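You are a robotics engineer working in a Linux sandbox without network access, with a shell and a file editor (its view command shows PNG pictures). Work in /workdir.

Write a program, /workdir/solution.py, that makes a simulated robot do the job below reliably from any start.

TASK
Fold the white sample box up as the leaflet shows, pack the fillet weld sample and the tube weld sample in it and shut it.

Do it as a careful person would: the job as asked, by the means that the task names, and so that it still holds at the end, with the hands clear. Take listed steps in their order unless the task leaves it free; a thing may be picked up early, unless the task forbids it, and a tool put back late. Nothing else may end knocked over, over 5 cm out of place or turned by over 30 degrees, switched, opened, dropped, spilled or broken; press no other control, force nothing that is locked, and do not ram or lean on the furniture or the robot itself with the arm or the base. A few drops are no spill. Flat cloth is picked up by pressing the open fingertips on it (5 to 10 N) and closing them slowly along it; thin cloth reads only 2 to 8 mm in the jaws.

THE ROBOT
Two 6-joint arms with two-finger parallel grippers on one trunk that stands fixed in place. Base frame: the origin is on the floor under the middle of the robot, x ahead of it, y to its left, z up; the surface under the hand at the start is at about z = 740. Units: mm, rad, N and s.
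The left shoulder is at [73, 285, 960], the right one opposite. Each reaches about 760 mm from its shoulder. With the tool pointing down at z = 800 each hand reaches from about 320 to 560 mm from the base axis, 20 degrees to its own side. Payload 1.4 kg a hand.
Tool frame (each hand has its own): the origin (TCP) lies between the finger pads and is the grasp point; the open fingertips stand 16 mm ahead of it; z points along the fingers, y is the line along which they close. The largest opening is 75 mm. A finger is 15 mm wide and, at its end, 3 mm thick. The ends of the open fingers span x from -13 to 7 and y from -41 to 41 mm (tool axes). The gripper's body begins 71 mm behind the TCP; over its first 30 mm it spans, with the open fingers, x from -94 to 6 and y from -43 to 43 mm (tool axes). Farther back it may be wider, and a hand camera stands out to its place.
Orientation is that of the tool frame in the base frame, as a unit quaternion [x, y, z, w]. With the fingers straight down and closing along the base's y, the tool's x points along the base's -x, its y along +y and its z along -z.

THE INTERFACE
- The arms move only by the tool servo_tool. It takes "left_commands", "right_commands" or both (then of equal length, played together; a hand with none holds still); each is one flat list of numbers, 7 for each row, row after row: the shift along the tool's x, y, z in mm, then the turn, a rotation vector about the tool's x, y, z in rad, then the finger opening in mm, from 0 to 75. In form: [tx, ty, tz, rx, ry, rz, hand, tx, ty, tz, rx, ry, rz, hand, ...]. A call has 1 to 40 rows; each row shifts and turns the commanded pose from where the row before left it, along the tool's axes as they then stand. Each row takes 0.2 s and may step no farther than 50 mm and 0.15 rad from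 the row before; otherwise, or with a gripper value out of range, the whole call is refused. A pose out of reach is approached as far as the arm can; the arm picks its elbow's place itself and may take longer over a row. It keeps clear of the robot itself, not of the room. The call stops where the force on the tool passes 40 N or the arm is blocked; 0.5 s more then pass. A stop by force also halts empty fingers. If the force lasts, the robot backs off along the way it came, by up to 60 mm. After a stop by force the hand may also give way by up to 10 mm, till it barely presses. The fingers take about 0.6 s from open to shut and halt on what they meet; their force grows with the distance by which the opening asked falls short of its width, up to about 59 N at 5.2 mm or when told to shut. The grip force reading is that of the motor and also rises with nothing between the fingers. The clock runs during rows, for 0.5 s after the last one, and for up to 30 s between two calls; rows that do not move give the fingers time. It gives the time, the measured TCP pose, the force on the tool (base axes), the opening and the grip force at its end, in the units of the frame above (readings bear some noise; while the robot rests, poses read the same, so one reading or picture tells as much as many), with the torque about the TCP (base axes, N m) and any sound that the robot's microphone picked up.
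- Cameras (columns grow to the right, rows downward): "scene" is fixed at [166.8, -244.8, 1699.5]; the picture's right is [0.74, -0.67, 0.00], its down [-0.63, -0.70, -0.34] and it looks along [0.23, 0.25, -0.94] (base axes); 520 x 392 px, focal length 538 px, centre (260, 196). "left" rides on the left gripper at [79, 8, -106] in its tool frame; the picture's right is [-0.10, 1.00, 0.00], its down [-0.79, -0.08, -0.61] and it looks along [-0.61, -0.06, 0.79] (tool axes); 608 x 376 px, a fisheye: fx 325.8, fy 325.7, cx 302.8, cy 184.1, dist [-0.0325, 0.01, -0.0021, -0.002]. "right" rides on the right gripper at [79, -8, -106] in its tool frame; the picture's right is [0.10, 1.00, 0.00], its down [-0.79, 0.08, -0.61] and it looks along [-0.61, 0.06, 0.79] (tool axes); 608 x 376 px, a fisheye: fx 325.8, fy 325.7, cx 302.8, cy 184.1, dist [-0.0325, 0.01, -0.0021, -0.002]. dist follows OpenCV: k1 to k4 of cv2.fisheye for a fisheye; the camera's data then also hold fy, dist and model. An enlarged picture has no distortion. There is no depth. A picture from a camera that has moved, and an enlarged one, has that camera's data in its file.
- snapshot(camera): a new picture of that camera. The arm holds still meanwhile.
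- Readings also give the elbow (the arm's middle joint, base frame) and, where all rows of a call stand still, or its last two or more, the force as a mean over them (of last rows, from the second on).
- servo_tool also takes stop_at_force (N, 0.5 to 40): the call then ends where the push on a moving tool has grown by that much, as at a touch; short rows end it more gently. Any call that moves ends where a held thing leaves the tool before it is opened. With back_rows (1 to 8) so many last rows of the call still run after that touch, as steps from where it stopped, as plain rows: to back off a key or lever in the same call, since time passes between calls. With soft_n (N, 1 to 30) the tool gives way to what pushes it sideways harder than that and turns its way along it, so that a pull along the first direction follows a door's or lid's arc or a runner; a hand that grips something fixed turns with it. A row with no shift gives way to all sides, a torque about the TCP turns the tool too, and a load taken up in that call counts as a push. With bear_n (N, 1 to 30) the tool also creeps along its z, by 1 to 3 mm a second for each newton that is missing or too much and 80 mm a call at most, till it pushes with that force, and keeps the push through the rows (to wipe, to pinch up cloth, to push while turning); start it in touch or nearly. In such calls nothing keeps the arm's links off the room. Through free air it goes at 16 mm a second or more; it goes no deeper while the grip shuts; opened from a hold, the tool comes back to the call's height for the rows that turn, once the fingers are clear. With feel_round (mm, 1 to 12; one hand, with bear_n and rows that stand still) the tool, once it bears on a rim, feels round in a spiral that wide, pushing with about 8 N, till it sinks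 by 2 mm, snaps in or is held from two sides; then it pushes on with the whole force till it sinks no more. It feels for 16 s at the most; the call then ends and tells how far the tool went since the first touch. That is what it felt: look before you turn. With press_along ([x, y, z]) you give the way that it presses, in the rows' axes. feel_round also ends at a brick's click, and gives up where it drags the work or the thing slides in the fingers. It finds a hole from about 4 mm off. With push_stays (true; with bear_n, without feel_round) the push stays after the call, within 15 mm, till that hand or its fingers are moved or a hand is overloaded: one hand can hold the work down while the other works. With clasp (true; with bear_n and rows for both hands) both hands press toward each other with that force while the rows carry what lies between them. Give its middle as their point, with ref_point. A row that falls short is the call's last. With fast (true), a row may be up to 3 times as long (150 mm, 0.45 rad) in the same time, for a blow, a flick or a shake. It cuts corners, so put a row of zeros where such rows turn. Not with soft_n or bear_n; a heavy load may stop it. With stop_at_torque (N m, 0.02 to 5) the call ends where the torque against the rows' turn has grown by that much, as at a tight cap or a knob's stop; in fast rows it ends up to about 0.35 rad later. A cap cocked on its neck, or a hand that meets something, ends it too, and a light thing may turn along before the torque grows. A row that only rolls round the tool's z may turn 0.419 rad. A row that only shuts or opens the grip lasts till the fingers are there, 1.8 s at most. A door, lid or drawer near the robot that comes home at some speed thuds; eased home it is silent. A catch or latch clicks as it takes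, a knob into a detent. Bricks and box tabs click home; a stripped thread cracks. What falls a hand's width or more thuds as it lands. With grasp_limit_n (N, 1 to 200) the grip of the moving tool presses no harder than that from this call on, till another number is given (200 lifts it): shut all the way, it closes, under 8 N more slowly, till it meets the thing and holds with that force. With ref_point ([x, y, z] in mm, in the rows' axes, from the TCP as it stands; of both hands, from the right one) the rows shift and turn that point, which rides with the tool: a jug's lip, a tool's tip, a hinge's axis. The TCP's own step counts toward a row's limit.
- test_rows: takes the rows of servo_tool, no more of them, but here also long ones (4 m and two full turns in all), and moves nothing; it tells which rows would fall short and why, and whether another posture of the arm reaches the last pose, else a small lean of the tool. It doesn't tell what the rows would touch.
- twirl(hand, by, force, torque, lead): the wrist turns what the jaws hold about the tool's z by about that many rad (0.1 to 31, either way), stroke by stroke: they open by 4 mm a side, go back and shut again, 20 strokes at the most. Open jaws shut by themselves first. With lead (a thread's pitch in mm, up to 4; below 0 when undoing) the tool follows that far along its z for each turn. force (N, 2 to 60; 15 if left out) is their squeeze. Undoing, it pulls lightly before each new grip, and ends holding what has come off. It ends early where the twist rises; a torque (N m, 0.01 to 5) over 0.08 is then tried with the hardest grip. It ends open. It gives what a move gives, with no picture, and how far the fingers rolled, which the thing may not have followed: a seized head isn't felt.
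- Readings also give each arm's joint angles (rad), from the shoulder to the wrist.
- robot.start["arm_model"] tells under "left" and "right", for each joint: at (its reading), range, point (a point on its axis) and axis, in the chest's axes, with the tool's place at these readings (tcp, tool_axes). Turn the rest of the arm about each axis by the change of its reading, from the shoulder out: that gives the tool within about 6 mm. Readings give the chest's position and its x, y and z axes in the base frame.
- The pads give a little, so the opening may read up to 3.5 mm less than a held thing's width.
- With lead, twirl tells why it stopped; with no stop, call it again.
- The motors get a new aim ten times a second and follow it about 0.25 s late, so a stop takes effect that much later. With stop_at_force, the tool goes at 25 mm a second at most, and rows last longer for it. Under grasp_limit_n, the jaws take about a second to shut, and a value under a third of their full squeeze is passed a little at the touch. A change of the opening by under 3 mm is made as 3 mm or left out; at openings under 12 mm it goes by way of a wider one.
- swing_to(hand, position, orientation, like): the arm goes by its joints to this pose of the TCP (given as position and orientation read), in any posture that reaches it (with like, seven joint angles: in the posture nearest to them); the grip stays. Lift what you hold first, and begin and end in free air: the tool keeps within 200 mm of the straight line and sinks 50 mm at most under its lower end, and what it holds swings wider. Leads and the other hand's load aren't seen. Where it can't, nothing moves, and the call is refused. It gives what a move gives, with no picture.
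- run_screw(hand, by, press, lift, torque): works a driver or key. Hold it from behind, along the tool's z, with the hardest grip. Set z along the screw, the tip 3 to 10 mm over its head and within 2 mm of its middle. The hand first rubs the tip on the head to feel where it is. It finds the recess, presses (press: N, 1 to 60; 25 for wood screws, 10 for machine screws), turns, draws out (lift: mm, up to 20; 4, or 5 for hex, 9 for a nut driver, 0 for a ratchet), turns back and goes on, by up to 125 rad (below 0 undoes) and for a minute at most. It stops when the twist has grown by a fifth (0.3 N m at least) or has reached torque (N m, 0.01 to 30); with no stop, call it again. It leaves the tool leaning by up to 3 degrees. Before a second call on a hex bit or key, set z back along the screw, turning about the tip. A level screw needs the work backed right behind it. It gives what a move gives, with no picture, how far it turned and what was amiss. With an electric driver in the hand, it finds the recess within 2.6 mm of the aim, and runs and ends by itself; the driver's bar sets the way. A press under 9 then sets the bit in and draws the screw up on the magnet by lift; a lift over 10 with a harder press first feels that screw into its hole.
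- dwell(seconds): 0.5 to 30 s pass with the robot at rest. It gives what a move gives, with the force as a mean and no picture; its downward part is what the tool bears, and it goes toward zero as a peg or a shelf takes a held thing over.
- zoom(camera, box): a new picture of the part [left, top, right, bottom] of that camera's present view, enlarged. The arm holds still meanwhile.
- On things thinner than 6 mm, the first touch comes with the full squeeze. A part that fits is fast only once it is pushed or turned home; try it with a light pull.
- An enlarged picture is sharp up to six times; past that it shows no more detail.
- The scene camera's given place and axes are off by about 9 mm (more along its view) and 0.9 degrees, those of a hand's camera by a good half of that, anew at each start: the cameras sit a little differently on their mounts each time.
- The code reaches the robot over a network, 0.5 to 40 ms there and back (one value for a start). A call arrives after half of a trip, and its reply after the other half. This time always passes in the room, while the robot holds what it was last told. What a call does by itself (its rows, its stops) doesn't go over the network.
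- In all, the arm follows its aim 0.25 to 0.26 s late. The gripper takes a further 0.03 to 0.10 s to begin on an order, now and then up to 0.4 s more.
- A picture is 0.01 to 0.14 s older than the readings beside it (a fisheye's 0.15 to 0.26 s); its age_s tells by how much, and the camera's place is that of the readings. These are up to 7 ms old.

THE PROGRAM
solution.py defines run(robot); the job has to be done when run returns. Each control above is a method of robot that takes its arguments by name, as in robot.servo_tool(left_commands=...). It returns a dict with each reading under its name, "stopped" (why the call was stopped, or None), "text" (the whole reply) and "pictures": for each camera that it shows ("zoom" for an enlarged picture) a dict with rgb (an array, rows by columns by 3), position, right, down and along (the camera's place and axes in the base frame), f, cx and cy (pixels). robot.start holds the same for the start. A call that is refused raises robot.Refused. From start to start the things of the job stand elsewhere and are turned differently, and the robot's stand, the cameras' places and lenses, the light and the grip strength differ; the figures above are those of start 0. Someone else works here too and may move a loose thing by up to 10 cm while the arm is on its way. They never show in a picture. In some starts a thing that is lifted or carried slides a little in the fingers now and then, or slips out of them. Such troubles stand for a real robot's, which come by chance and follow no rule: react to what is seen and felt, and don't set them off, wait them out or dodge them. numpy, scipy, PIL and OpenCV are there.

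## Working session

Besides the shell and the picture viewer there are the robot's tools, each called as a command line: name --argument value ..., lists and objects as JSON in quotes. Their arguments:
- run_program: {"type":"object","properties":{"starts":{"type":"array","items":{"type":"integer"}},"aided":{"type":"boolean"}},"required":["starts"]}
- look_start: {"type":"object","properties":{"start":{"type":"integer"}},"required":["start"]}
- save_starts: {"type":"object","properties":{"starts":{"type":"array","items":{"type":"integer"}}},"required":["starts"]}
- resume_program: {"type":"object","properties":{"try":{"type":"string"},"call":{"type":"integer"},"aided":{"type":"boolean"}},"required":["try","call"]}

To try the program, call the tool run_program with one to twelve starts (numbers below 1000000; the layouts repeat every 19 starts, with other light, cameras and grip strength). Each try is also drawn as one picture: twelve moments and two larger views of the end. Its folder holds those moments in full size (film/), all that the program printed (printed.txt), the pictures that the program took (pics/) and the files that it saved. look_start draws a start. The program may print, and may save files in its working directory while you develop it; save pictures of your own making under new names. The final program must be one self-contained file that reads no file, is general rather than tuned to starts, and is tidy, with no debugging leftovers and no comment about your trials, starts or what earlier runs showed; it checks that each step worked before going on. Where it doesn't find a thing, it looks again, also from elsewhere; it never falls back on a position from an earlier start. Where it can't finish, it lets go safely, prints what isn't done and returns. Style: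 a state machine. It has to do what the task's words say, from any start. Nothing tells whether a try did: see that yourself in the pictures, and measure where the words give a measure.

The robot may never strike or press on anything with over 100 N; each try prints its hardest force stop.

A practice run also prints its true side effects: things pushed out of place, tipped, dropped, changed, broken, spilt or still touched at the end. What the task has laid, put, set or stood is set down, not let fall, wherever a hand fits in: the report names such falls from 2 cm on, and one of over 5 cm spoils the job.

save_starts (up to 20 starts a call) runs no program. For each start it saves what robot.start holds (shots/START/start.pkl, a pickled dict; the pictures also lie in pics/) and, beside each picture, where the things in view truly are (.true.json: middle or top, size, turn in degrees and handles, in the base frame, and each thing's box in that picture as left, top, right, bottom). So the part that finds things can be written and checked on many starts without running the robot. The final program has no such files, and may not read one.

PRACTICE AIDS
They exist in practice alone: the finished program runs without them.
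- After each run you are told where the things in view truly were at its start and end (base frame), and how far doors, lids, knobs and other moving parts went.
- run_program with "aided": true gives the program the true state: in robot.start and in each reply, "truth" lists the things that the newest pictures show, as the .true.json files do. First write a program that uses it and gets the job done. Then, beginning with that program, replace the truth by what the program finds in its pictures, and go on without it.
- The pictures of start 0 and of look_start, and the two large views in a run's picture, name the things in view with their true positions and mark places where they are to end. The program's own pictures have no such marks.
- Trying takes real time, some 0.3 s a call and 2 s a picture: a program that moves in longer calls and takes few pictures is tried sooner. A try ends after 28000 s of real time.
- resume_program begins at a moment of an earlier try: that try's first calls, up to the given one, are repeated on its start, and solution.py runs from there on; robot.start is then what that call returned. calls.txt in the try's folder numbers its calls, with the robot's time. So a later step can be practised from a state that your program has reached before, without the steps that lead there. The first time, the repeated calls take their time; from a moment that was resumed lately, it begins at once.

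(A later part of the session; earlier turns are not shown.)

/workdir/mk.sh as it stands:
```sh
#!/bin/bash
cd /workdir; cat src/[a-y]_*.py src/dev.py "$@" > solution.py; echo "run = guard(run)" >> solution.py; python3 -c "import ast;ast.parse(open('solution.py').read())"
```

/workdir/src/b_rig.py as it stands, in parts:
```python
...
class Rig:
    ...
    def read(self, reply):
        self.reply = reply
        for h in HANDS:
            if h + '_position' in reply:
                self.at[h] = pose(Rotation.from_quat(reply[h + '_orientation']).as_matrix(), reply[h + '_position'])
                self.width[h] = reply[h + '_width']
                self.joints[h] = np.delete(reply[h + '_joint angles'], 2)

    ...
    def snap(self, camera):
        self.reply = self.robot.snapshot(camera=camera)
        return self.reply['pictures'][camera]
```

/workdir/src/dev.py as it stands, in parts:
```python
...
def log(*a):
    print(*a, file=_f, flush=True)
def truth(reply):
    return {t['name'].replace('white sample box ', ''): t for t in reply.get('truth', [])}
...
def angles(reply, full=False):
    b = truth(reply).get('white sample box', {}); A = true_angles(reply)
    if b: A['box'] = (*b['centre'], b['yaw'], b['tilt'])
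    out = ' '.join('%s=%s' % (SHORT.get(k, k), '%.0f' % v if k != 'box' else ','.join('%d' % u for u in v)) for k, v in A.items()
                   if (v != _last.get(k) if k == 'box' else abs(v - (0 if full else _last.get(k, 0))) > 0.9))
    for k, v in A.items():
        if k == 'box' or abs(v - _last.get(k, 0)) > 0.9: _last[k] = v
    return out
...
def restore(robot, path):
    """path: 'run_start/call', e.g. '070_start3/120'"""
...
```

View /workdir/runs/136_start90/film.png

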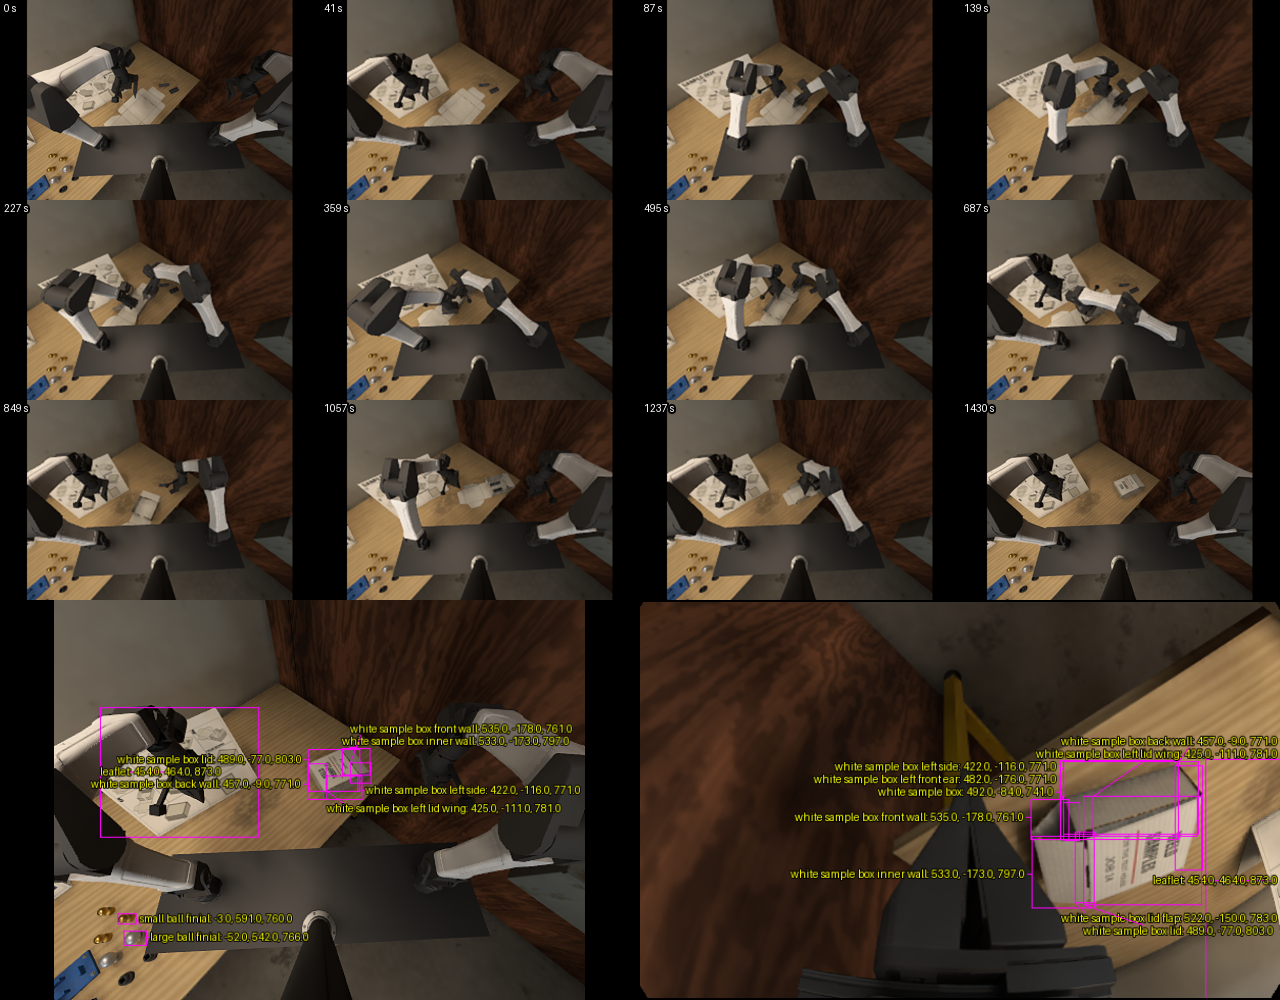

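```bash
cd /workdir && sed -n '/^STATE 393/,/^STATE 513/p' runs/136_start90/log.txt | cut -c1-170 | head -50; sed -n '414,436p' runs/136_start90/calls.txt | cut -c1-200; echo; grep -v '  look' runs/136_start85/log.txt | cut -c1-200 | sed -n '/roll_front/,/ pack$/p'; grep -h "heard" runs/1[0-3]*_start*/log.txt | sed 's/.*heard/heard/' | cut -c1-60 | sort | uniq -c | sort -rn | head
```

```text
STATE 393 t724 cpu97 roll_front
 SHUNT [302.2  91.7  67.8]
  look 399 l 0.71/244 err [-7  1  0] 
  look 404 l 0.85/253 err [-7  0  1] 
  -> box=314,88,742,66,0
  look 409 r 0.78/197 err [-7  1  1] 
  look 414 l 0.89/111 err [-6  0  1] 
 job 415 l z[-4 -1 -9] x[-9  1  4] hold [ 0 52] z[  3   0 -10] 
   !! call 424 servo_tool stopped in row 3 (left hand): the held thing left the tool; the commanded pose is now the measured one :: stopped in row 3 (left hand): the held
   !! call 429 servo_tool None :: heard: click, click
STATE 432 t816 cpu108 pack
  look 438 r FAIL err [-6  0  1] F+38 T+36 I+28 
  look   spot  fil/fil [-6  2] 0 tub/tub [-7  1] -1 | loose 2
  look 452 r 0.83/142 err [-8  1  1] F+38 T+35 I+28 
  look 456 r 0.82/137 err [-7  1  0] F+38 T+35 I+28 
  look   spot  fil/fil [-5  2] 2 | loose 1
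STATE 456 t860 cpu112 pack
  look 459 r 0.53/133 err [-7  1  1] F+38 T+35 I+28 
  look   spot  tub/tub [-6  3] 0 | loose 1
  look 470 r 0.65/149 err [-7  1  1] F+39 T+35 I+28 
  look 474 r 0.68/146 err [-7  1  1] F+39 T+35 I+28 
  look   spot  fil/fil [-9  3] 0 tub/tub [-12   4] -2 | loose 0
STATE 474 t889 cpu114 fold wing+
 SHUNT [ 450. -140.   30.]
  look 477 r 0.76/218 err [-7  1  0] F+38 T+35 I+28 
  look 482 r 0.70/209 err [-7  3  0] F+39 T+36 I+29 
  -> S-=88 fe+=90 fe-=88 F=51 T=50 I=65 box=458,-140,741,32,0
  look 485 r 0.97/167 err [-7  4  0] I+29 
  look 490 l 0.92/139 err [-6  2  0] I+29 
 job 491 l z[ -2   0 -10] x[ 2 10  0] hold [-40 250] z[ 0  5 -8] 
   touch 3.3 off [7 0 1]
   crept [ 0 -1  2]
   under: [ 0  0 -1] w+=11 box=458,-140,742,32,0 | rise 5 [-2 -2  2] w+=90 
   top [ 0 -2  0]  w+=172 box=458,-140,741,32,0
  look 513 l 0.85/196 err [-6  5  0] I+29 
  = w+=90 box=458,-140,742,32,0 | est S-=89 fe+=90 fe-=90 F=90 T=86 I=94 w+=90
STATE 513 t961 cpu124 fold wing-
414 771.2 s snapshot
415 771.5 s test_rows
416 780.1 s servo_tool
417 782.0 s servo_tool
418 783.4 s servo_tool
419 784.3 s servo_tool
420 785.9 s servo_tool
421 786.8 s servo_tool
422 788.7 s servo_tool
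423 789.8 s servo_tool
424 791.2 s servo_tool
425 792.2 s servo_tool
426 794.7 s servo_tool
427 796.9 s servo_tool
428 800.4 s servo_tool
429 802.5 s servo_tool
430 804.7 s servo_tool
431 812.8 s servo_tool
432 816.3 s servo_tool
433 816.7 s test_rows
434 820.8 s servo_tool
435 825.2 s servo_tool
436 828.1 s test_rows

STATE 360 t706 cpu147 roll_front
 SHUNT [350. 105. -15.]
  -> box=357,108,742,-14,0
 job 380 r z[-4  0 -9] x[-9  0  4] hold [-35  15] z[  0  -3 -10] 
   !! call 387 servo_tool stopped in row 3 (right hand): the held thing left the tool; the commanded pose is now the measured one :: stopped in row 3 (right hand): the held thing left the tool; the co
   !! call 393 servo_tool stopped in row 5 (left hand): the force on the tool passed its limit at 40 N (the readings are from after the stop); the commanded pose is now the measured one :: stopped in 
 TROUBLE 393 the right hand was stopped at its work: stopped in row 5 (left hand): the force on the tool passed its limit at 40 N (the readings are from after the stop); the commanded pose is now the 
  = be+=97 fe+=90 fe-=88 F=52 T=54 I=61 box=362,111,742,-14,0 | est F=54 T=42 I=48
STATE 421 t818 cpu167 roll_front
 job 430 r z[-4  1 -9] x[-9 -1  4] hold [-35  15] z[  0  -3 -10] 
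   !! call 476 servo_tool stopped in row 2 (left hand): the force on the tool passed its limit at 40 N (the readings are from after the stop); the commanded pose is now the measured one :: stopped in 
 TROUBLE 476 the right hand was stopped at its work: stopped in row 2 (left hand): the force on the tool passed its limit at 40 N (the readings are from after the stop); the commanded pose is now the 
  = S+=84 S-=86 be-=92 fe+=94 fe-=93 F=14 T=92 I=38 box=362,104,742,-17,0 | est S+=86 F=5 T=23 I=22
STATE 504 t970 cpu180 fold front
 job 535 r z[  0   2 -10] x[-10   2   0] hold [ 0 10] z[  2  -3 -10] 
   touch 3.8 off [ 1 -9  1]
   crept [4 6 4]
  = F=20 box=362,104,741,-17,0 | est F=20 T=73 I=62
STATE 556 t1029 cpu187 roll_front
 SHUNT [387.3  42.7 -16.6]
  -> S-=89 box=378,62,742,-16,0
 job 581 r z[-4  2 -9] x[-9 -1  4] hold [-35  15] z[  2  -3 -10] 
   !! call 584 servo_tool stopped in row 4 (right hand): the held thing left the tool; the commanded pose is now the measured one :: stopped in row 4 (right hand): the held thing left the tool; the co
   !! call 588 servo_tool stopped in row 3 (right hand): the held thing left the tool; the commanded pose is now the measured one :: stopped in row 3 (right hand): the held thing left the tool; the co
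   !! call 593 servo_tool None :: heard: click, click
STATE 594 t1107 cpu198 pack
     65 heard: click, click
      2 heard: thud
```

```bash
cd /workdir && for p in 85:583,596 82:0,0; do :; done; awk 'NR>=582 && NR<=596 {printf "%s:%.1f(%s) ", $1, $2-t, substr($4,1,2)} {t=$2}' runs/136_start85/calls.txt; echo; awk 'NR>=416 && NR<=435 {printf "%s:%.1f(%s) ", $1, $2-t, substr($4,1,2)} {t=$2}' runs/136_start90/calls.txt; echo; python3 - <<'E'
import glob,re
for f in sorted(glob.glob('runs/1[0-3]*_start*/log.txt')):
    t=open(f).read()
    m=re.search(r'call (\d+) servo_tool None :: heard: click, click\n(?:.*\n)*?STATE (\d+)',t)
    if not m: continue
    T={int(l.split()[0]):float(l.split()[1]) for l in open(f.replace('log.txt','calls.txt')) if l[:1].isdigit()}
    a,b=int(m[1]),int(m[2])
    try: print(f.split('/')[1][:3]+'_'+f.split('/')[1][9:], ' '.join(('*' if k==a else '')+'%.1f'%(T[k]-T[k-1]) for k in range(a-3,b+1)), end=' | ')
    except KeyError: pass
E
```

```text
582:4.8(se) 583:1.1(se) 584:1.9(se) 585:1.4(se) 586:1.0(se) 587:1.7(se) 588:1.5(se) 589:0.9(se) 590:2.4(se) 591:3.3(se) 592:1.3(se) 593:1.4(se) 594:5.2(se) 595:0.0(te) 596:3.2(se) 
416:8.6(se) 417:1.9(se) 418:1.4(se) 419:0.9(se) 420:1.6(se) 421:0.9(se) 422:1.9(se) 423:1.1(se) 424:1.4(se) 425:1.0(se) 426:2.5(se) 427:2.2(se) 428:3.5(se) 429:2.1(se) 430:2.2(se) 431:8.1(se) 432:3.5(se) 433:0.4(te) 434:4.1(se) 435:4.4(se) 
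101_21 3.3 1.3 1.3 *1.4 4.7 | 101_24 2.1 3.4 1.3 *1.3 4.7 | 101_28 2.2 3.3 1.3 *1.4 4.7 | 101_29 3.8 3.3 1.4 *1.3 4.8 | 101_30 2.7 3.4 1.3 *1.3 4.8 | 101_32 2.1 3.3 1.4 *1.3 5.3 | 101_34 2.3 3.4 1.3 *1.3 4.8 | 106_20 2.1 3.4 1.3 *1.3 4.8 | 106_22 2.2 3.3 1.3 *1.3 5.3 | 106_23 3.8 3.4 1.3 *1.4 4.8 | 106_25 3.8 3.4 1.3 *1.4 4.7 | 106_27 3.4 1.3 1.3 *1.3 4.8 | 106_31 2.2 3.3 1.3 *1.4 4.7 | 106_35 2.1 3.4 1.3 *1.4 4.7 | 106_36 3.8 3.3 1.4 *1.3 4.8 | 106_37 2.1 3.4 1.3 *1.3 5.3 | 111_24 2.1 3.4 1.3 *1.3 5.3 | 111_26 3.7 3.4 1.3 *1.3 4.8 | 111_35 3.3 1.4 1.3 *1.8 4.8 | 111_39 2.1 3.4 1.3 *1.3 4.7 | 111_40 3.8 3.4 1.3 *1.3 4.8 | 111_41 2.2 3.3 1.3 *1.4 4.7 | 111_42 2.2 3.3 1.4 *1.3 4.8 | 111_43 2.1 3.3 1.3 *1.4 5.2 | 111_44 3.7 3.4 1.3 *1.4 4.7 | 116_38 1.4 1.3 1.4 *1.3 5.3 | 116_45 3.7 3.4 1.3 *1.3 4.7 | 116_46 2.1 3.3 1.4 *1.3 4.8 | 116_47 2.2 3.3 1.4 *1.3 4.7 | 116_48 3.8 3.3 1.3 *1.4 4.7 | 116_49 2.2 3.3 1.3 *1.3 4.8 | 116_50 2.1 3.3 1.4 *1.3 4.7 | 116_51 2.1 3.4 1.3 *1.4 5.3 | 116_52 2.2 3.3 1.4 *1.3 4.8 | 116_53 1.3 1.4 1.3 *1.3 4.8 | 121_54 2.6 3.4 1.3 *1.4 4.7 | 121_55 2.1 3.3 1.4 *1.3 4.7 | 121_56 3.8 3.3 1.3 *1.3 5.3 | 121_57 2.1 3.4 1.3 *1.3 4.9 | 121_58 2.1 3.3 1.3 *1.4 4.7 | 121_59 2.2 3.3 1.4 *1.3 4.8 | 121_60 3.3 1.3 1.4 *1.3 4.8 | 121_61 3.9 3.3 1.4 *1.3 4.8 | 126_71 2.2 3.3 1.3 *1.4 4.7 | 135_72 2.3 3.4 1.3 *1.3 5.0 | 135_73 2.1 3.4 1.3 *1.3 5.3 | 135_74 2.6 3.3 1.4 *1.3 4.7 | 135_75 2.1 3.4 1.3 *1.3 5.3 | 135_76 2.8 3.3 1.4 *1.3 5.2 | 135_77 2.1 3.3 1.4 *1.3 4.7 | 135_78 3.8 3.3 1.4 *1.3 4.7 | 135_79 2.2 3.3 1.3 *1.4 4.7 | 135_80 2.1 3.3 1.3 *1.4 4.7 | 135_81 2.1 3.4 1.3 *1.3 5.0 | 136_82 2.3 3.3 1.4 *1.3 5.2 | 136_83 2.1 3.4 1.3 *1.3 4.8 | 136_84 1.3 1.4 1.3 *1.3 4.8 | 136_85 2.4 3.3 1.3 *1.4 5.2 | 136_86 2.2 3.3 1.4 *1.3 4.8 | 136_87 2.2 3.3 1.4 *1.3 4.8 | 136_88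 2.2 3.4 1.3 *1.3 4.8 | 136_89 2.2 3.3 1.3 *1.4 5.2 | 136_90 2.5 2.2 3.5 *2.1 2.2 8.1 3.5 | 136_91 2.2 3.3 1.4 *1.3 4.8 | 
```

```bash
cd /workdir && cat > exp23.py <<'E'
def run(robot):
    log(robot.start['text'][:900])
    task, c, w, rig = restore(robot, '136_start90/393')
    rig.read(robot.start)
    for cam in ('left', 'right', 'scene'):
        rig.snap(cam); log(cam, angles(rig.reply, True))
    log({k: v['now'] for k, v in truth(rig.reply).items() if 'now' in v})
E
./mk.sh exp23.py
```

```text
(no output)
```

resume_program --try "runs/136_start90" --call 429 --aided true

```text
start 90: the program ran to its end; ended at 803 s after 3 calls; force stops 0; side effects: sample box is still touched; sample box front is still touched; sample box inner is still touched; sample box left dust is still touched; picture: runs/137_start90/film.png
truly, at the start (base frame, mm): white sample box middle [320.0, 123.0, 741.0], turned 47.0 degrees; fillet weld sample middle [470.0, -144.0, 749.0], turned 115.0 degrees; white sample box inside top [319.0, 124.0, 743.0], turned 47.0 degrees; tube weld sample middle [522.0, -62.0, 751.0], turned 93.0 degrees; white sample box back wall middle [239.0, 198.0, 741.0], turned to -0.0 degrees (shut 90.0, open 0.0); white sample box right side middle [392.0, 200.0, 741.0], turned to -0.0 degrees (shut 90.0, open 0.0); white sample box right back ear middle [313.0, 273.0, 741.0], turned to 0.0 degrees (shut 90.0, open 0.0); white sample box left side middle [249.0, 45.0, 741.0], turned to -0.0 degrees (shut 90.0, open 0.0); white sample box left back ear middle [170.0, 119.0, 741.0], turned to 0.0 degrees (shut 90.0, open 0.0); white sample box front wall middle [402.0, 48.0, 741.0], turned to -0.0 degrees (shut 90.0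, open 0.0); white sample box lid middle [162.0, 270.0, 741.0], turned to 0.0 degrees (shut 90.0, open 0.0); white sample box right front ear middle [471.0, 127.0, 741.0], turned to -0.0 degrees (shut 90.0, open 0.0); white sample box wall top middle [425.0, 26.0, 741.0], turned to -0.0 degrees (shut 90.0, open 0.0); white sample box left front ear middle [328.0, -28.0, 741.0], turned to -0.0 degrees (shut 90.0, open 0.0); white sample box right lid wing middle [223.0, 342.0, 741.0], turned to 0.0 degrees (shut 90.0, open 0.0); white sample box left lid wing middle [95.0, 203.0, 741.0], turned to 0.0 degrees (shut 90.0, open 0.0)
truly, at the end (base frame, mm): white sample box middle [314.0, 88.0, 742.0], turned 66.0 degrees; fillet weld sample middle [470.0, -144.0, 749.0], turned 115.0 degrees; white sample box inside top [312.0, 89.0, 744.0], turned 66.0 degrees; tube weld sample middle [522.0, -62.0, 751.0], turned 93.0 degrees; white sample box left front ear middle [366.0, 13.0, 772.0], turned to 90.0 degrees (shut 90.0, open 0.0); white sample box left back ear middle [224.0, 75.0, 771.0], turned to 93.4 degrees (shut 90.0, open 0.0); white sample box inner wall middle [382.0, 58.0, 773.0], turned to 102.9 degrees (shut 90.0, open 0.0); white sample box wall top middle [384.0, 57.0, 801.0], turned to 77.4 degrees (shut 90.0, open 0.0); white sample box front wall middle [388.0, 55.0, 772.0], turned to 90.5 degrees (shut 90.0, open 0.0); white sample box back wall middle [212.0, 133.0, 741.0], turned to 0.4 degrees (shut 90.0, open 0.0); white sample box right back ear middle [262.0, 161.0, 770.0], turned to 93.7 degrees (shut 90.0, open 0.0); white sample box left side middle [282.0, 17.0, 771.0], turned to 89.0 degrees (shut 90.0, open 0.0); white sample box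 right side middle [344.0, 157.0, 771.0], turned to 91.1 degrees (shut 90.0, open 0.0); white sample box lid middle [116.0, 175.0, 741.0], turned to -0.0 degrees (shut 90.0, open 0.0); white sample box left lid wing middle [75.0, 90.0, 742.0], turned to 0.0 degrees (shut 90.0, open 0.0); white sample box right lid wing middle [151.0, 263.0, 742.0], turned to 0.0 degrees (shut 90.0, open 0.0)
truly, parts that move: white sample box back wall turns from 90 (shut) to 0 (open) degrees: -0 at the start, -1.2 to 1.2 on the way, 0.4 at the end; white sample box right side turns from 90 (shut) to 0 (open) degrees: -0 at the start, -0 to 160.2 on the way, 91.1 at the end; white sample box right back ear turns from 90 (shut) to 0 (open) degrees: 0 at the start, -75.1 to 172 on the way, 93.7 at the end; white sample box left side turns from 90 (shut) to 0 (open) degrees: -0 at the start, -0 to 150.6 on the way, 89 at the end; white sample box left back ear turns from 90 (shut) to 0 (open) degrees: 0 at the start, -43.3 to 172 on the way, 93.4 at the end; white sample box front wall turns from 90 (shut) to 0 (open) degrees: -0 at the start, -1.6 to 90.5 on the way, 90.5 at the end; white sample box lid turns from 90 (shut) to 0 (open) degrees: 0 at the start, -0.1 to 0.2 on the way, -0 at the end; white sample box right front ear turns from 90 (shut) to 0 (open) degrees: -0 at the start, -75.1 to 172 on the way, 90 at the end
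```

```bash
cd /workdir && cat runs/137_start90/log.txt | cut -c1-200; python3 - <<'E'
from PIL import Image
import glob
fs=sorted(glob.glob('/workdir/runs/137_start90/pics/*.png'))[-3:]
print(fs)
im=[Image.open(f) for f in fs if 'scene' not in f]
W=sum(i.width for i in im); o=Image.new('RGB',(W,im[0].height)); x=0
for i in im: o.paste(i,(x,0)); x+=i.width
o.save('/workdir/tmp/m137.png')
E
```

```text
time_s: 802.5
left_position: [364.1, 7.2, 790.1]
left_orientation: [-0.525, 0.823, -0.196, -0.093]
left_force: [3.5, -1.5, 4.7]
left_mean force: [4.01, -1.78, 5.18]
left_torque: [1.31, 1.1, -0.51]
left_width: 12.8
left_gripper_force: 58.2
left_joint angles: [0.536, 0.602, 0.0, 2.011, 0.248, 1.23, 1.719]
left_elbow: [205.9, 213.0, 1178.0]
right_position: [257.9, 97.5, 757.1]
right_orientation: [0.75, -0.648, -0.048, -0.126]
right_force: [0.1, -0.5, 26.0]
right_mean force: [-0.88, -0.36, 25.36]
right_torque: [-0.06, -0.12, 0.05]
right_width: 0.0
right_gripper_force: 41.4
right_joint angles: [1.154, 0.799, 0.0, 1.625, 0.449, 1.552, -0.56]
right_elbow: [145.0, -108.9, 1144.1]
left joints allow a turn about the tool's z of: [0.524, -0.349]
right joints allow a turn about the tool's z of: [0.698, -0.349]
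chest position: [-0.1, -0.1, 960.0]
chest axes: [[1.0, 0.0, 0.0002], [0.0, 1.0, 0.0002], [
left S+=91 S-=89 be+=94 be-=93 fe+=90 fe-=90 F=90 T=77 I=103 box=314,88,742,66,0
right S+=91 S-=89 be+=94 be-=93 fe+=90 fe-=90 F=90 T=77 I=103
scene S+=91 S-=89 be+=94 be-=93 fe-=90 F=90 T=77 I=103
{'left front ear': 90.0, 'left back ear': 93.4, 'inner wall': 102.9, 'wall top': 77.4, 'front wall': 90.5, 'back wall': 0.4, 'right back ear': 93.7, 'left side': 89.0, 'right side': 91.1, 'lid': -0.0,
['/workdir/runs/137_start90/pics/481_left.png', '/workdir/runs/137_start90/pics/482_right.png', '/workdir/runs/137_start90/pics/483_scene.png']
```

View /workdir/tmp/m137.png

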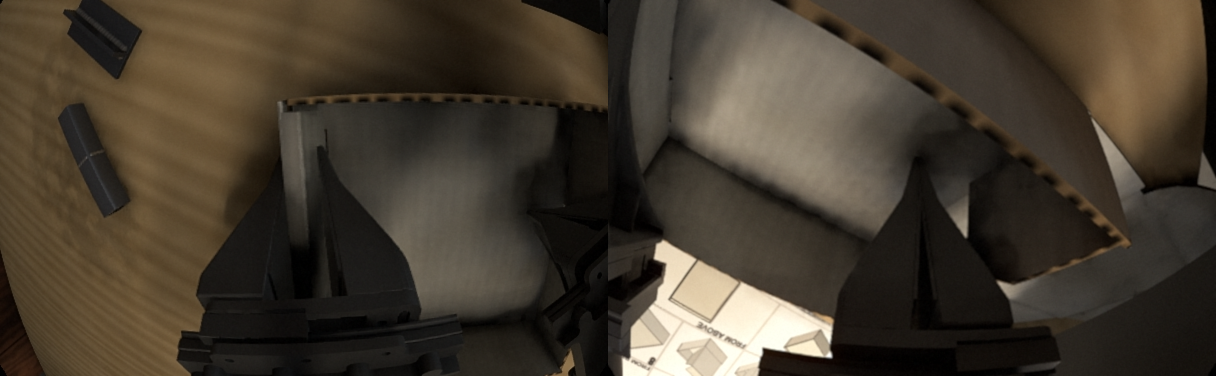

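```bash
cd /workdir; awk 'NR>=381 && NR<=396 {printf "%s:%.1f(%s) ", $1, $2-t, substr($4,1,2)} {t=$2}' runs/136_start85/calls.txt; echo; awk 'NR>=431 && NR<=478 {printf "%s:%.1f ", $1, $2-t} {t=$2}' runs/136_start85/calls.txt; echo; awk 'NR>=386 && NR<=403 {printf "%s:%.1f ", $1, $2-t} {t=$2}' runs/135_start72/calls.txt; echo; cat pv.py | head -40
cat > exp24.py <<'E'
def run(robot):
    log(robot.start['text'][:1200])
    task, c, w, rig = restore(robot, '136_start85/360')
    rig.read(robot.start)
    for cam in ('left', 'right'):
        rig.snap(cam); log(cam, angles(rig.reply, True))
E
./mk.sh exp24.py
```

```text
381:8.6(se) 382:1.7(se) 383:1.4(se) 384:1.5(se) 385:1.1(se) 386:1.1(se) 387:1.4(se) 388:0.9(se) 389:1.0(se) 390:2.3(se) 391:2.1(se) 392:2.9(se) 393:1.4(se) 394:1.3(se) 395:0.1(te) 396:2.7(se) 
431:4.2 432:1.1 433:1.1 434:0.9 435:1.6 436:1.1 437:1.1 438:1.3 439:1.1 440:1.2 441:2.0 442:1.3 443:1.2 444:1.7 445:1.3 446:1.2 447:2.6 448:2.1 449:16.7 450:2.2 451:3.3 452:1.3 453:1.3 454:1.4 455:1.4 456:1.3 457:1.7 458:3.8 459:3.3 460:1.3 461:1.3 462:1.4 463:1.3 464:1.3 465:1.7 466:3.8 467:3.3 468:1.3 469:1.3 470:1.4 471:1.3 472:1.3 473:1.8 474:3.7 475:3.3 476:0.8 477:1.3 478:0.1 
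386:8.6 387:1.9 388:1.3 389:1.0 390:1.5 391:1.1 392:1.1 393:1.1 394:1.9 395:0.9 396:1.4 397:0.9 398:2.4 399:2.1 400:1.9 401:1.3 402:1.4 403:0.0 
from viz import *
import time
class FR: pass
def set_state(w, d):
    d = copy.deepcopy(d); w.belief.__dict__.update(d.pop('belief')); w.table.__dict__.update(d.pop('table', {}))
    for k in ('loose', 'packed'): d[k] = [Sample(KINDS[i], *T) for i, *T in d[k]]
    w.__dict__.update(d)
def load(f):
    d = pickle.load(open(glob.glob(f if f[0]=='/' else '/workdir/runs/'+f)[0], 'rb')); rig = FR(); rig.at, rig.width = d['at'], d['width']; rig.snap = lambda n: d['pic']
    w = World(rig); set_state(w, d['state'])
    return d, w
def overlay(w, v, x, s=1):
    e = Edges(v, w.camera(v, x)[0], x[:17]); h = e.hits(1.5) / e.weight
    im = cv2.resize(np.clip(v.cam.rgb * (190 / np.percentile(v.cam.rgb, 97)), 0, 255).astype(np.uint8), None, fx=s, fy=s)
    for p, k in zip(e.uv, h): cv2.circle(im, tuple(int(u) for u in (p + .5) * s), 1, (0, 255, 0) if k > 0.5 else (255, 0, 0), -1)
    return im
def show(files, cols=3, s=1, scale=1):
    ims = []
    for f in files:
        d, w = load(f); w.look(d['cam']); ims.append(overlay(w, w.views[d['cam']], w.belief.x, s))
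    sheet(ims, cols, scale=scale, labels=[f.split('/')[-1][:5] for f in files])
```

resume_program --try "runs/136_start85" --call 392 --aided true

```text
start 85: the program ran to its end; ended at 781 s after 2 calls; force stops 0; side effects: sample box is still touched; sample box front is still touched; sample box inner is still touched; sample box right back ear is still touched; picture: runs/138_start85/film.png
truly, at the start (base frame, mm): white sample box middle [389.0, 110.0, 741.0], turned -13.0 degrees; fillet weld sample middle [457.0, -309.0, 749.0], turned 82.0 degrees; white sample box inside top [389.0, 112.0, 743.0], turned -13.0 degrees; tube weld sample middle [314.0, -231.0, 751.0], turned -67.0 degrees; white sample box left side middle [286.0, 135.0, 741.0], turned to -0.0 degrees (shut 90.0, open 0.0); white sample box left front ear middle [261.0, 30.0, 741.0], turned to -0.0 degrees (shut 90.0, open 0.0); white sample box front wall middle [363.0, 3.0, 741.0], turned to -0.0 degrees (shut 90.0, open 0.0); white sample box wall top middle [356.0, -29.0, 741.0], turned to -0.0 degrees (shut 90.0, open 0.0); white sample box inner wall middle [348.0, -60.0, 741.0], turned to -0.0 degrees (shut 90.0, open 0.0); white sample box left back ear middle [311.0, 239.0, 741.0], turned to 0.0 degrees (shut 90.0, open 0.0); white sample box back wall middle [414.0, 218.0, 741.0], turned to -0.0 degrees (shut 90.0, open 0.0); white sample box right side middle [492.0, 86.0, 741.0], turned to -0.0 degrees (shut 90.0, open 0.0); white sample box right front ear middle [467.0, -19.0, 741.0], turned to -0.0 degrees (shut 90.0, open 0.0); white sample box right back ear middle [516.0, 191.0, 741.0], turned to 0.0 degrees (shut 90.0, open 0.0); white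 sample box lid middle [439.0, 321.0, 741.0], turned to 0.0 degrees (shut 90.0, open 0.0); white sample box left lid wing middle [348.0, 346.0, 741.0], turned to 0.0 degrees (shut 90.0, open 0.0)
truly, at the end (base frame, mm): white sample box middle [360.0, 108.0, 741.0], turned -15.0 degrees; fillet weld sample middle [457.0, -309.0, 749.0], turned 82.0 degrees; white sample box inside top [361.0, 110.0, 743.0], turned -15.0 degrees; tube weld sample middle [314.0, -231.0, 751.0], turned -67.0 degrees; white sample box left front ear middle [294.0, 45.0, 771.0], turned to 89.6 degrees (shut 90.0, open 0.0); white sample box left side middle [286.0, 128.0, 771.0], turned to 88.7 degrees (shut 90.0, open 0.0); white sample box inner wall middle [342.0, 39.0, 773.0], turned to 98.1 degrees (shut 90.0, open 0.0); white sample box front wall middle [339.0, 29.0, 771.0], turned to 89.3 degrees (shut 90.0, open 0.0); white sample box wall top middle [340.0, 32.0, 801.0], turned to 73.7 degrees (shut 90.0, open 0.0); white sample box left back ear middle [334.0, 194.0, 771.0], turned to 93.3 degrees (shut 90.0, open 0.0); white sample box back wall middle [389.0, 215.0, 741.0], turned to 0.0 degrees (shut 90.0, open 0.0); white sample box right back ear middle [425.0, 168.0, 770.0], turned to 96.9 degrees (shut 90.0, open 0.0); white sample box right side middle [434.0, 88.0, 771.0], turned to 91.5 degrees (shut 90.0, open 0.0); white sample box lid middle [417.0, 317.0, 742.0], turned to -0.0 degrees (shut 90.0, open 0.0); white sample box left lid wing middle [326.0, 345.0, 742.0], turned to 0.0 degrees (shut 90.0, open 0.0); white sample box right lid wing middle [509.0, 295.0, 742.0], turned to 0.1 degrees (shut 90.0, open 0.0)
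truly, parts that move: white sample box left side turns from 90 (shut) to 0 (open) degrees: -0 at the start, -0 to 150 on the way, 88.7 at the end; white sample box left front ear turns from 90 (shut) to 0 (open) degrees: -0 at the start, -41 to 172 on the way, 89.6 at the end; white sample box front wall turns from 90 (shut) to 0 (open) degrees: -0 at the start, -1.7 to 90.5 on the way, 89.3 at the end; white sample box wall top turns from 90 (shut) to 0 (open) degrees: -0 at the start, -0.2 to 97.6 on the way, 73.7 at the end; white sample box inner wall turns from 90 (shut) to 0 (open) degrees: -0 at the start, -0 to 110.9 on the way, 98.1 at the end; white sample box left back ear turns from 90 (shut) to 0 (open) degrees: 0 at the start, -32.2 to 172 on the way, 93.3 at the end; white sample box back wall turns from 90 (shut) to 0 (open) degrees: -0 at the start, -1.3 to 0.8 on the way, 0 at the end; white sample box right side turns from 90 (shut) to 0 (open) degrees: -0 at the start, -0 to 160.6 on the way, 91.5 at the end
```

```bash
cd /workdir && cat runs/138_start85/log.txt | cut -c1-200; sed -n 55,84p src/j_steps.py; grep -n "def roll_front" -A16 src/k_task.py
```

```text
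time_s: 781.3
left_position: [321.7, 135.8, 753.7]
left_orientation: [-0.116, 0.985, -0.123, -0.03]
left_force: [-4.4, -0.5, 26.4]
left_torque: [0.23, -0.93, 0.03]
left_width: 0.0
left_gripper_force: 43.6
left_joint angles: [0.351, 0.585, 0.0, 2.112, 0.387, 1.323, 0.59]
left_elbow: [216.1, 242.9, 1180.1]
right_position: [296.8, 46.2, 786.3]
right_orientation: [0.141, 0.965, 0.006, -0.22]
right_force: [-1.3, -3.8, 3.2]
right_torque: [0.06, -0.05, -0.03]
right_width: 15.8
right_gripper_force: 3.5
right_joint angles: [0.75, 1.11, 0.0, 1.061, 1.25, 1.222, 0.993]
right_elbow: [247.1, -124.9, 1078.2]
left joints allow a turn about the tool's z of: [2.793, -1.396]
right joints allow a turn about the tool's z of: [1.047, -0.524]
chest position: [-0.4, -0.2, 960.1]
chest axes: [[1.0, 0.0, 0.0004], [0.0, 1.0, 0.0002], [-0.0004, -0.0002, 1.0]]
left S+=92 S-=89 be+=97 be-=93 fe+=90 fe-=90 F=89 T=74 I=98 box=360,108,741,-15,0
right S+=92 S-=89 be+=97 be-=93 fe+=90 fe-=90 F=89 T=74 I=98
    for way in walk:
        crew.perform(hand, [way.changed(shift)])
    lack = crew.lack(hand, walk[-1].changed(shift))
    if np.linalg.norm(lack) > 16:
        return give_up(crew, hand, walk[-1])
    shift -= lack * [1, 1, 0] * 0.7  # The box has given way, and the finger must keep its squeeze on the edge.
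    return take_round(crew, hand, [way.changed(shift) for way in rise], *others)


def roll(crew, stroke):
    """Rolls the front wall over the ears and, unless it jams, works it down till both tabs have clicked."""
    hand, (over, down, rock, seat, leave), rig = stroke.hand, stroke.phases, crew.rig
    crew.perform(hand, over)
    if any(crew.guide(hand, [way], most=8.0)[2] < -14 for way in down):
        crew.perform(hand, [over[-1], Way(pose(p=60 * UP) @ over[-1].T, over[-1].opening, pace=10)])
        return
    for turn in range(12):
        crew.perform(hand, rock[:2], rest=3, grasp_limit_n=200)
        if rig.width[hand] > 12.5 and turn % 3 < 2:  # The tabs stand on the floor: the inner finger has to lift them along.
            crew.perform(hand, rock[2:], rest=5)
            crew.perform(hand, [Way(way.T, rig.width[hand] + 4, pace=4) for way in rock[:0:-1]])
        else:
            for squeeze in (200, 28, 14, 9, 5, 3, 0):  # The pinch keeps the tabs over their slots as it lets the palm through.
                if rig.clicks < TABS:
                    crew.perform(hand, [seat[squeeze == 0]], rest=3, grasp_limit_n=squeeze or 3)
        if rig.clicks >= TABS:
            break
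    crew.perform(hand, leave, grasp_limit_n=200)


151:    def roll_front(self):
152-        crew, world, angles = self.crew, self.world, self.world.angles
153-        if angles['front'] < 80:  # No tab is in its slot.
154-            self.rig.clicks = 0
155-        stroke = crew.prepare(roll_job(angles['front'], angles['top'] + angles['inner']))
156-        try:
157-            roll(crew, stroke)
158-        finally:
159-            self.locked, crew.worked = self.rig.clicks >= TABS, []
160-            for crease, angle in zip(ROLL, (90.0, 86.0, 94.0, 90.0, 90.0) if self.locked else (52.0, 45.0, 45.0)):
161-                world.expect(crease, angle, 1.5 if self.locked else 30.0)
162-            for side in SIDES:
163-                world.expect(side.crease, *(89.5, 0.5) if self.locked else (angles[side.crease], 4.0))
164-
165-    def pack(self):
166-        crew, world = self.crew, self.world
167-        crew.release()
```

```bash
cd /workdir && wc -l src/*.py && cat src/j_steps.py
```

```text
   145 src/a_base.py
   187 src/b_rig.py
    91 src/c_model.py
   241 src/d_fit.py
   203 src/dev.py
   131 src/e_table.py
   397 src/e_world.py
   134 src/f_plan.py
   634 src/g_crew.py
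   338 src/h_strokes.py
   158 src/i_pack.py
   113 src/j_steps.py
   278 src/k_task.py
    10 src/l_run.py
  3060 total


# ---- Making the strokes, by feel.

def play(crew, job):
    stroke = crew.prepare(job)
    crew.perform(stroke.hand, stroke.ways)


def squash(crew, job):
    """Pinches an ear on its wall, unless the finger sticks on the way round it."""
    stroke = crew.prepare(job)
    hand, (near, arc, pinch, leave) = stroke.hand, stroke.phases
    crew.perform(hand, near)
    if np.linalg.norm(crew.guide(hand, arc, within=9, most=3)[:2]) < 16:
        crew.perform(hand, pinch)
    crew.perform(hand, leave)


def take_round(crew, hand, rise, over, press, back):
    """Takes a flap round with a finger that is behind it; False if it slips off."""
    if not crew.climb(hand, rise):
        return give_up(crew, hand, rise[-1])
    crew.perform(hand, over)
    if press:
        crew.press(hand, press, heading(*over[-2:]))
    crew.perform(hand, back)
    return True


def give_up(crew, hand, way):
    crew.perform(hand, [Way(pose(p=40 * UP) @ way.T, way.opening, pace=14)])
    return False


def push(crew, job):
    """Takes a flap round that stands off the table."""
    stroke = crew.prepare(job)
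    hand, (behind, rise, *others) = stroke.hand, stroke.phases
    crew.perform(hand, behind)
    crew.guide(hand, rise[:1])
    return take_round(crew, hand, rise, *others)


def lift(crew, job):
    """Takes a flat flap up by its edge; False if the finger did not get under it or slipped off."""
    stroke = crew.prepare(job)
    hand, (near, edge, walk, rise, *others) = stroke.hand, stroke.phases
    crew.perform(hand, near)
    crew.rig.settle(hand)
    for way in edge[:2]:
        crew.perform(hand, [way])
    shift = UP * np.clip(-crew.lack(hand, edge[1])[2] - 1, -5, 5)  # How much sooner than reckoned the finger met the table.
    crew.creep(hand, edge[2].changed(shift))
    for way in walk:
        crew.perform(hand, [way.changed(shift)])
    lack = crew.lack(hand, walk[-1].changed(shift))
    if np.linalg.norm(lack) > 16:
        return give_up(crew, hand, walk[-1])
    shift -= lack * [1, 1, 0] * 0.7  # The box has given way, and the finger must keep its squeeze on the edge.
    return take_round(crew, hand, [way.changed(shift) for way in rise], *others)


def roll(crew, stroke):
    """Rolls the front wall over the ears and, unless it jams, works it down till both tabs have clicked."""
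    hand, (over, down, rock, seat, leave), rig = stroke.hand, stroke.phases, crew.rig
    crew.perform(hand, over)
    if any(crew.guide(hand, [way], most=8.0)[2] < -14 for way in down):
        crew.perform(hand, [over[-1], Way(pose(p=60 * UP) @ over[-1].T, over[-1].opening, pace=10)])
        return
    for turn in range(12):
        crew.perform(hand, rock[:2], rest=3, grasp_limit_n=200)
        if rig.width[hand] > 12.5 and turn % 3 < 2:  # The tabs stand on the floor: the inner finger has to lift them along.
            crew.perform(hand, rock[2:], rest=5)
            crew.perform(hand, [Way(way.T, rig.width[hand] + 4, pace=4) for way in rock[:0:-1]])
        else:
            for squeeze in (200, 28, 14, 9, 5, 3, 0):  # The pinch keeps the tabs over their slots as it lets the palm through.
                if rig.clicks < TABS:
                    crew.perform(hand, [seat[squeeze == 0]], rest=3, grasp_limit_n=squeeze or 3)
        if rig.clicks >= TABS:
            break
    crew.perform(hand, leave, grasp_limit_n=200)


def tuck(crew, hand, down, hold, force):
    """Lowers the lid while the hand that held the rim bends the flap in; True if the flap's edge has passed the rim."""
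    crew.guide(hand, down[:1], within=4)
    crew.perform(hold.hand, [tucking(hold, -82, 108, 1.0), tucking(hold, -68, 98, 2.5), tucking(hold, -61, 90, force)], rest=3)
    for way, (y, z) in zip(down[1:], ((-61, 79), (-63, 70), (-69, 69))):
        crew.together({hand: way, hold.hand: tucking(hold, y, z, force, 4)})
    inside = crew.lack(hand, down[-1])[2] > -9
    if not inside:
        crew.perform(hand, down[:1])
    crew.perform(hold.hand, [tucking(hold, -95, 76), tucking(hold, -112, 90, pace=10), tucking(hold, -112, 114, pace=12)])
    return inside


def shut(crew, job):
    """One hand brings the lid over and presses it home once the other has tucked the flap in; False if the lid stays open."""
    stroke = crew.prepare(job)
    hand, (up, down, home, leave), hold = stroke.hand, stroke.phases, crew.hold
    crew.perform(hand, up)
    if crew.lack(hand, up[-1]) @ heading(*up[-2:]) > 11:  # A wing sits on its side wall.
        crew.perform(hand, up[::-1][:5])
        return False
    crew.hold = None
    crew.rig.move(hold.hand, Way(hold.anchor, 0.0))
    crew.perform(hold.hand, [tucking(hold, -78, 72, pace=4), tucking(hold, -108, 94, pace=10), tucking(hold, -112, 114, pace=12)])
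    inside = any(tuck(crew, hand, down, hold, force) for force in (3.2, 4.2, 5.2))
    if inside:
        crew.guide(hand, home, within=3)
    crew.perform(hand, leave if inside else up[::-1][:5])
    return inside
```

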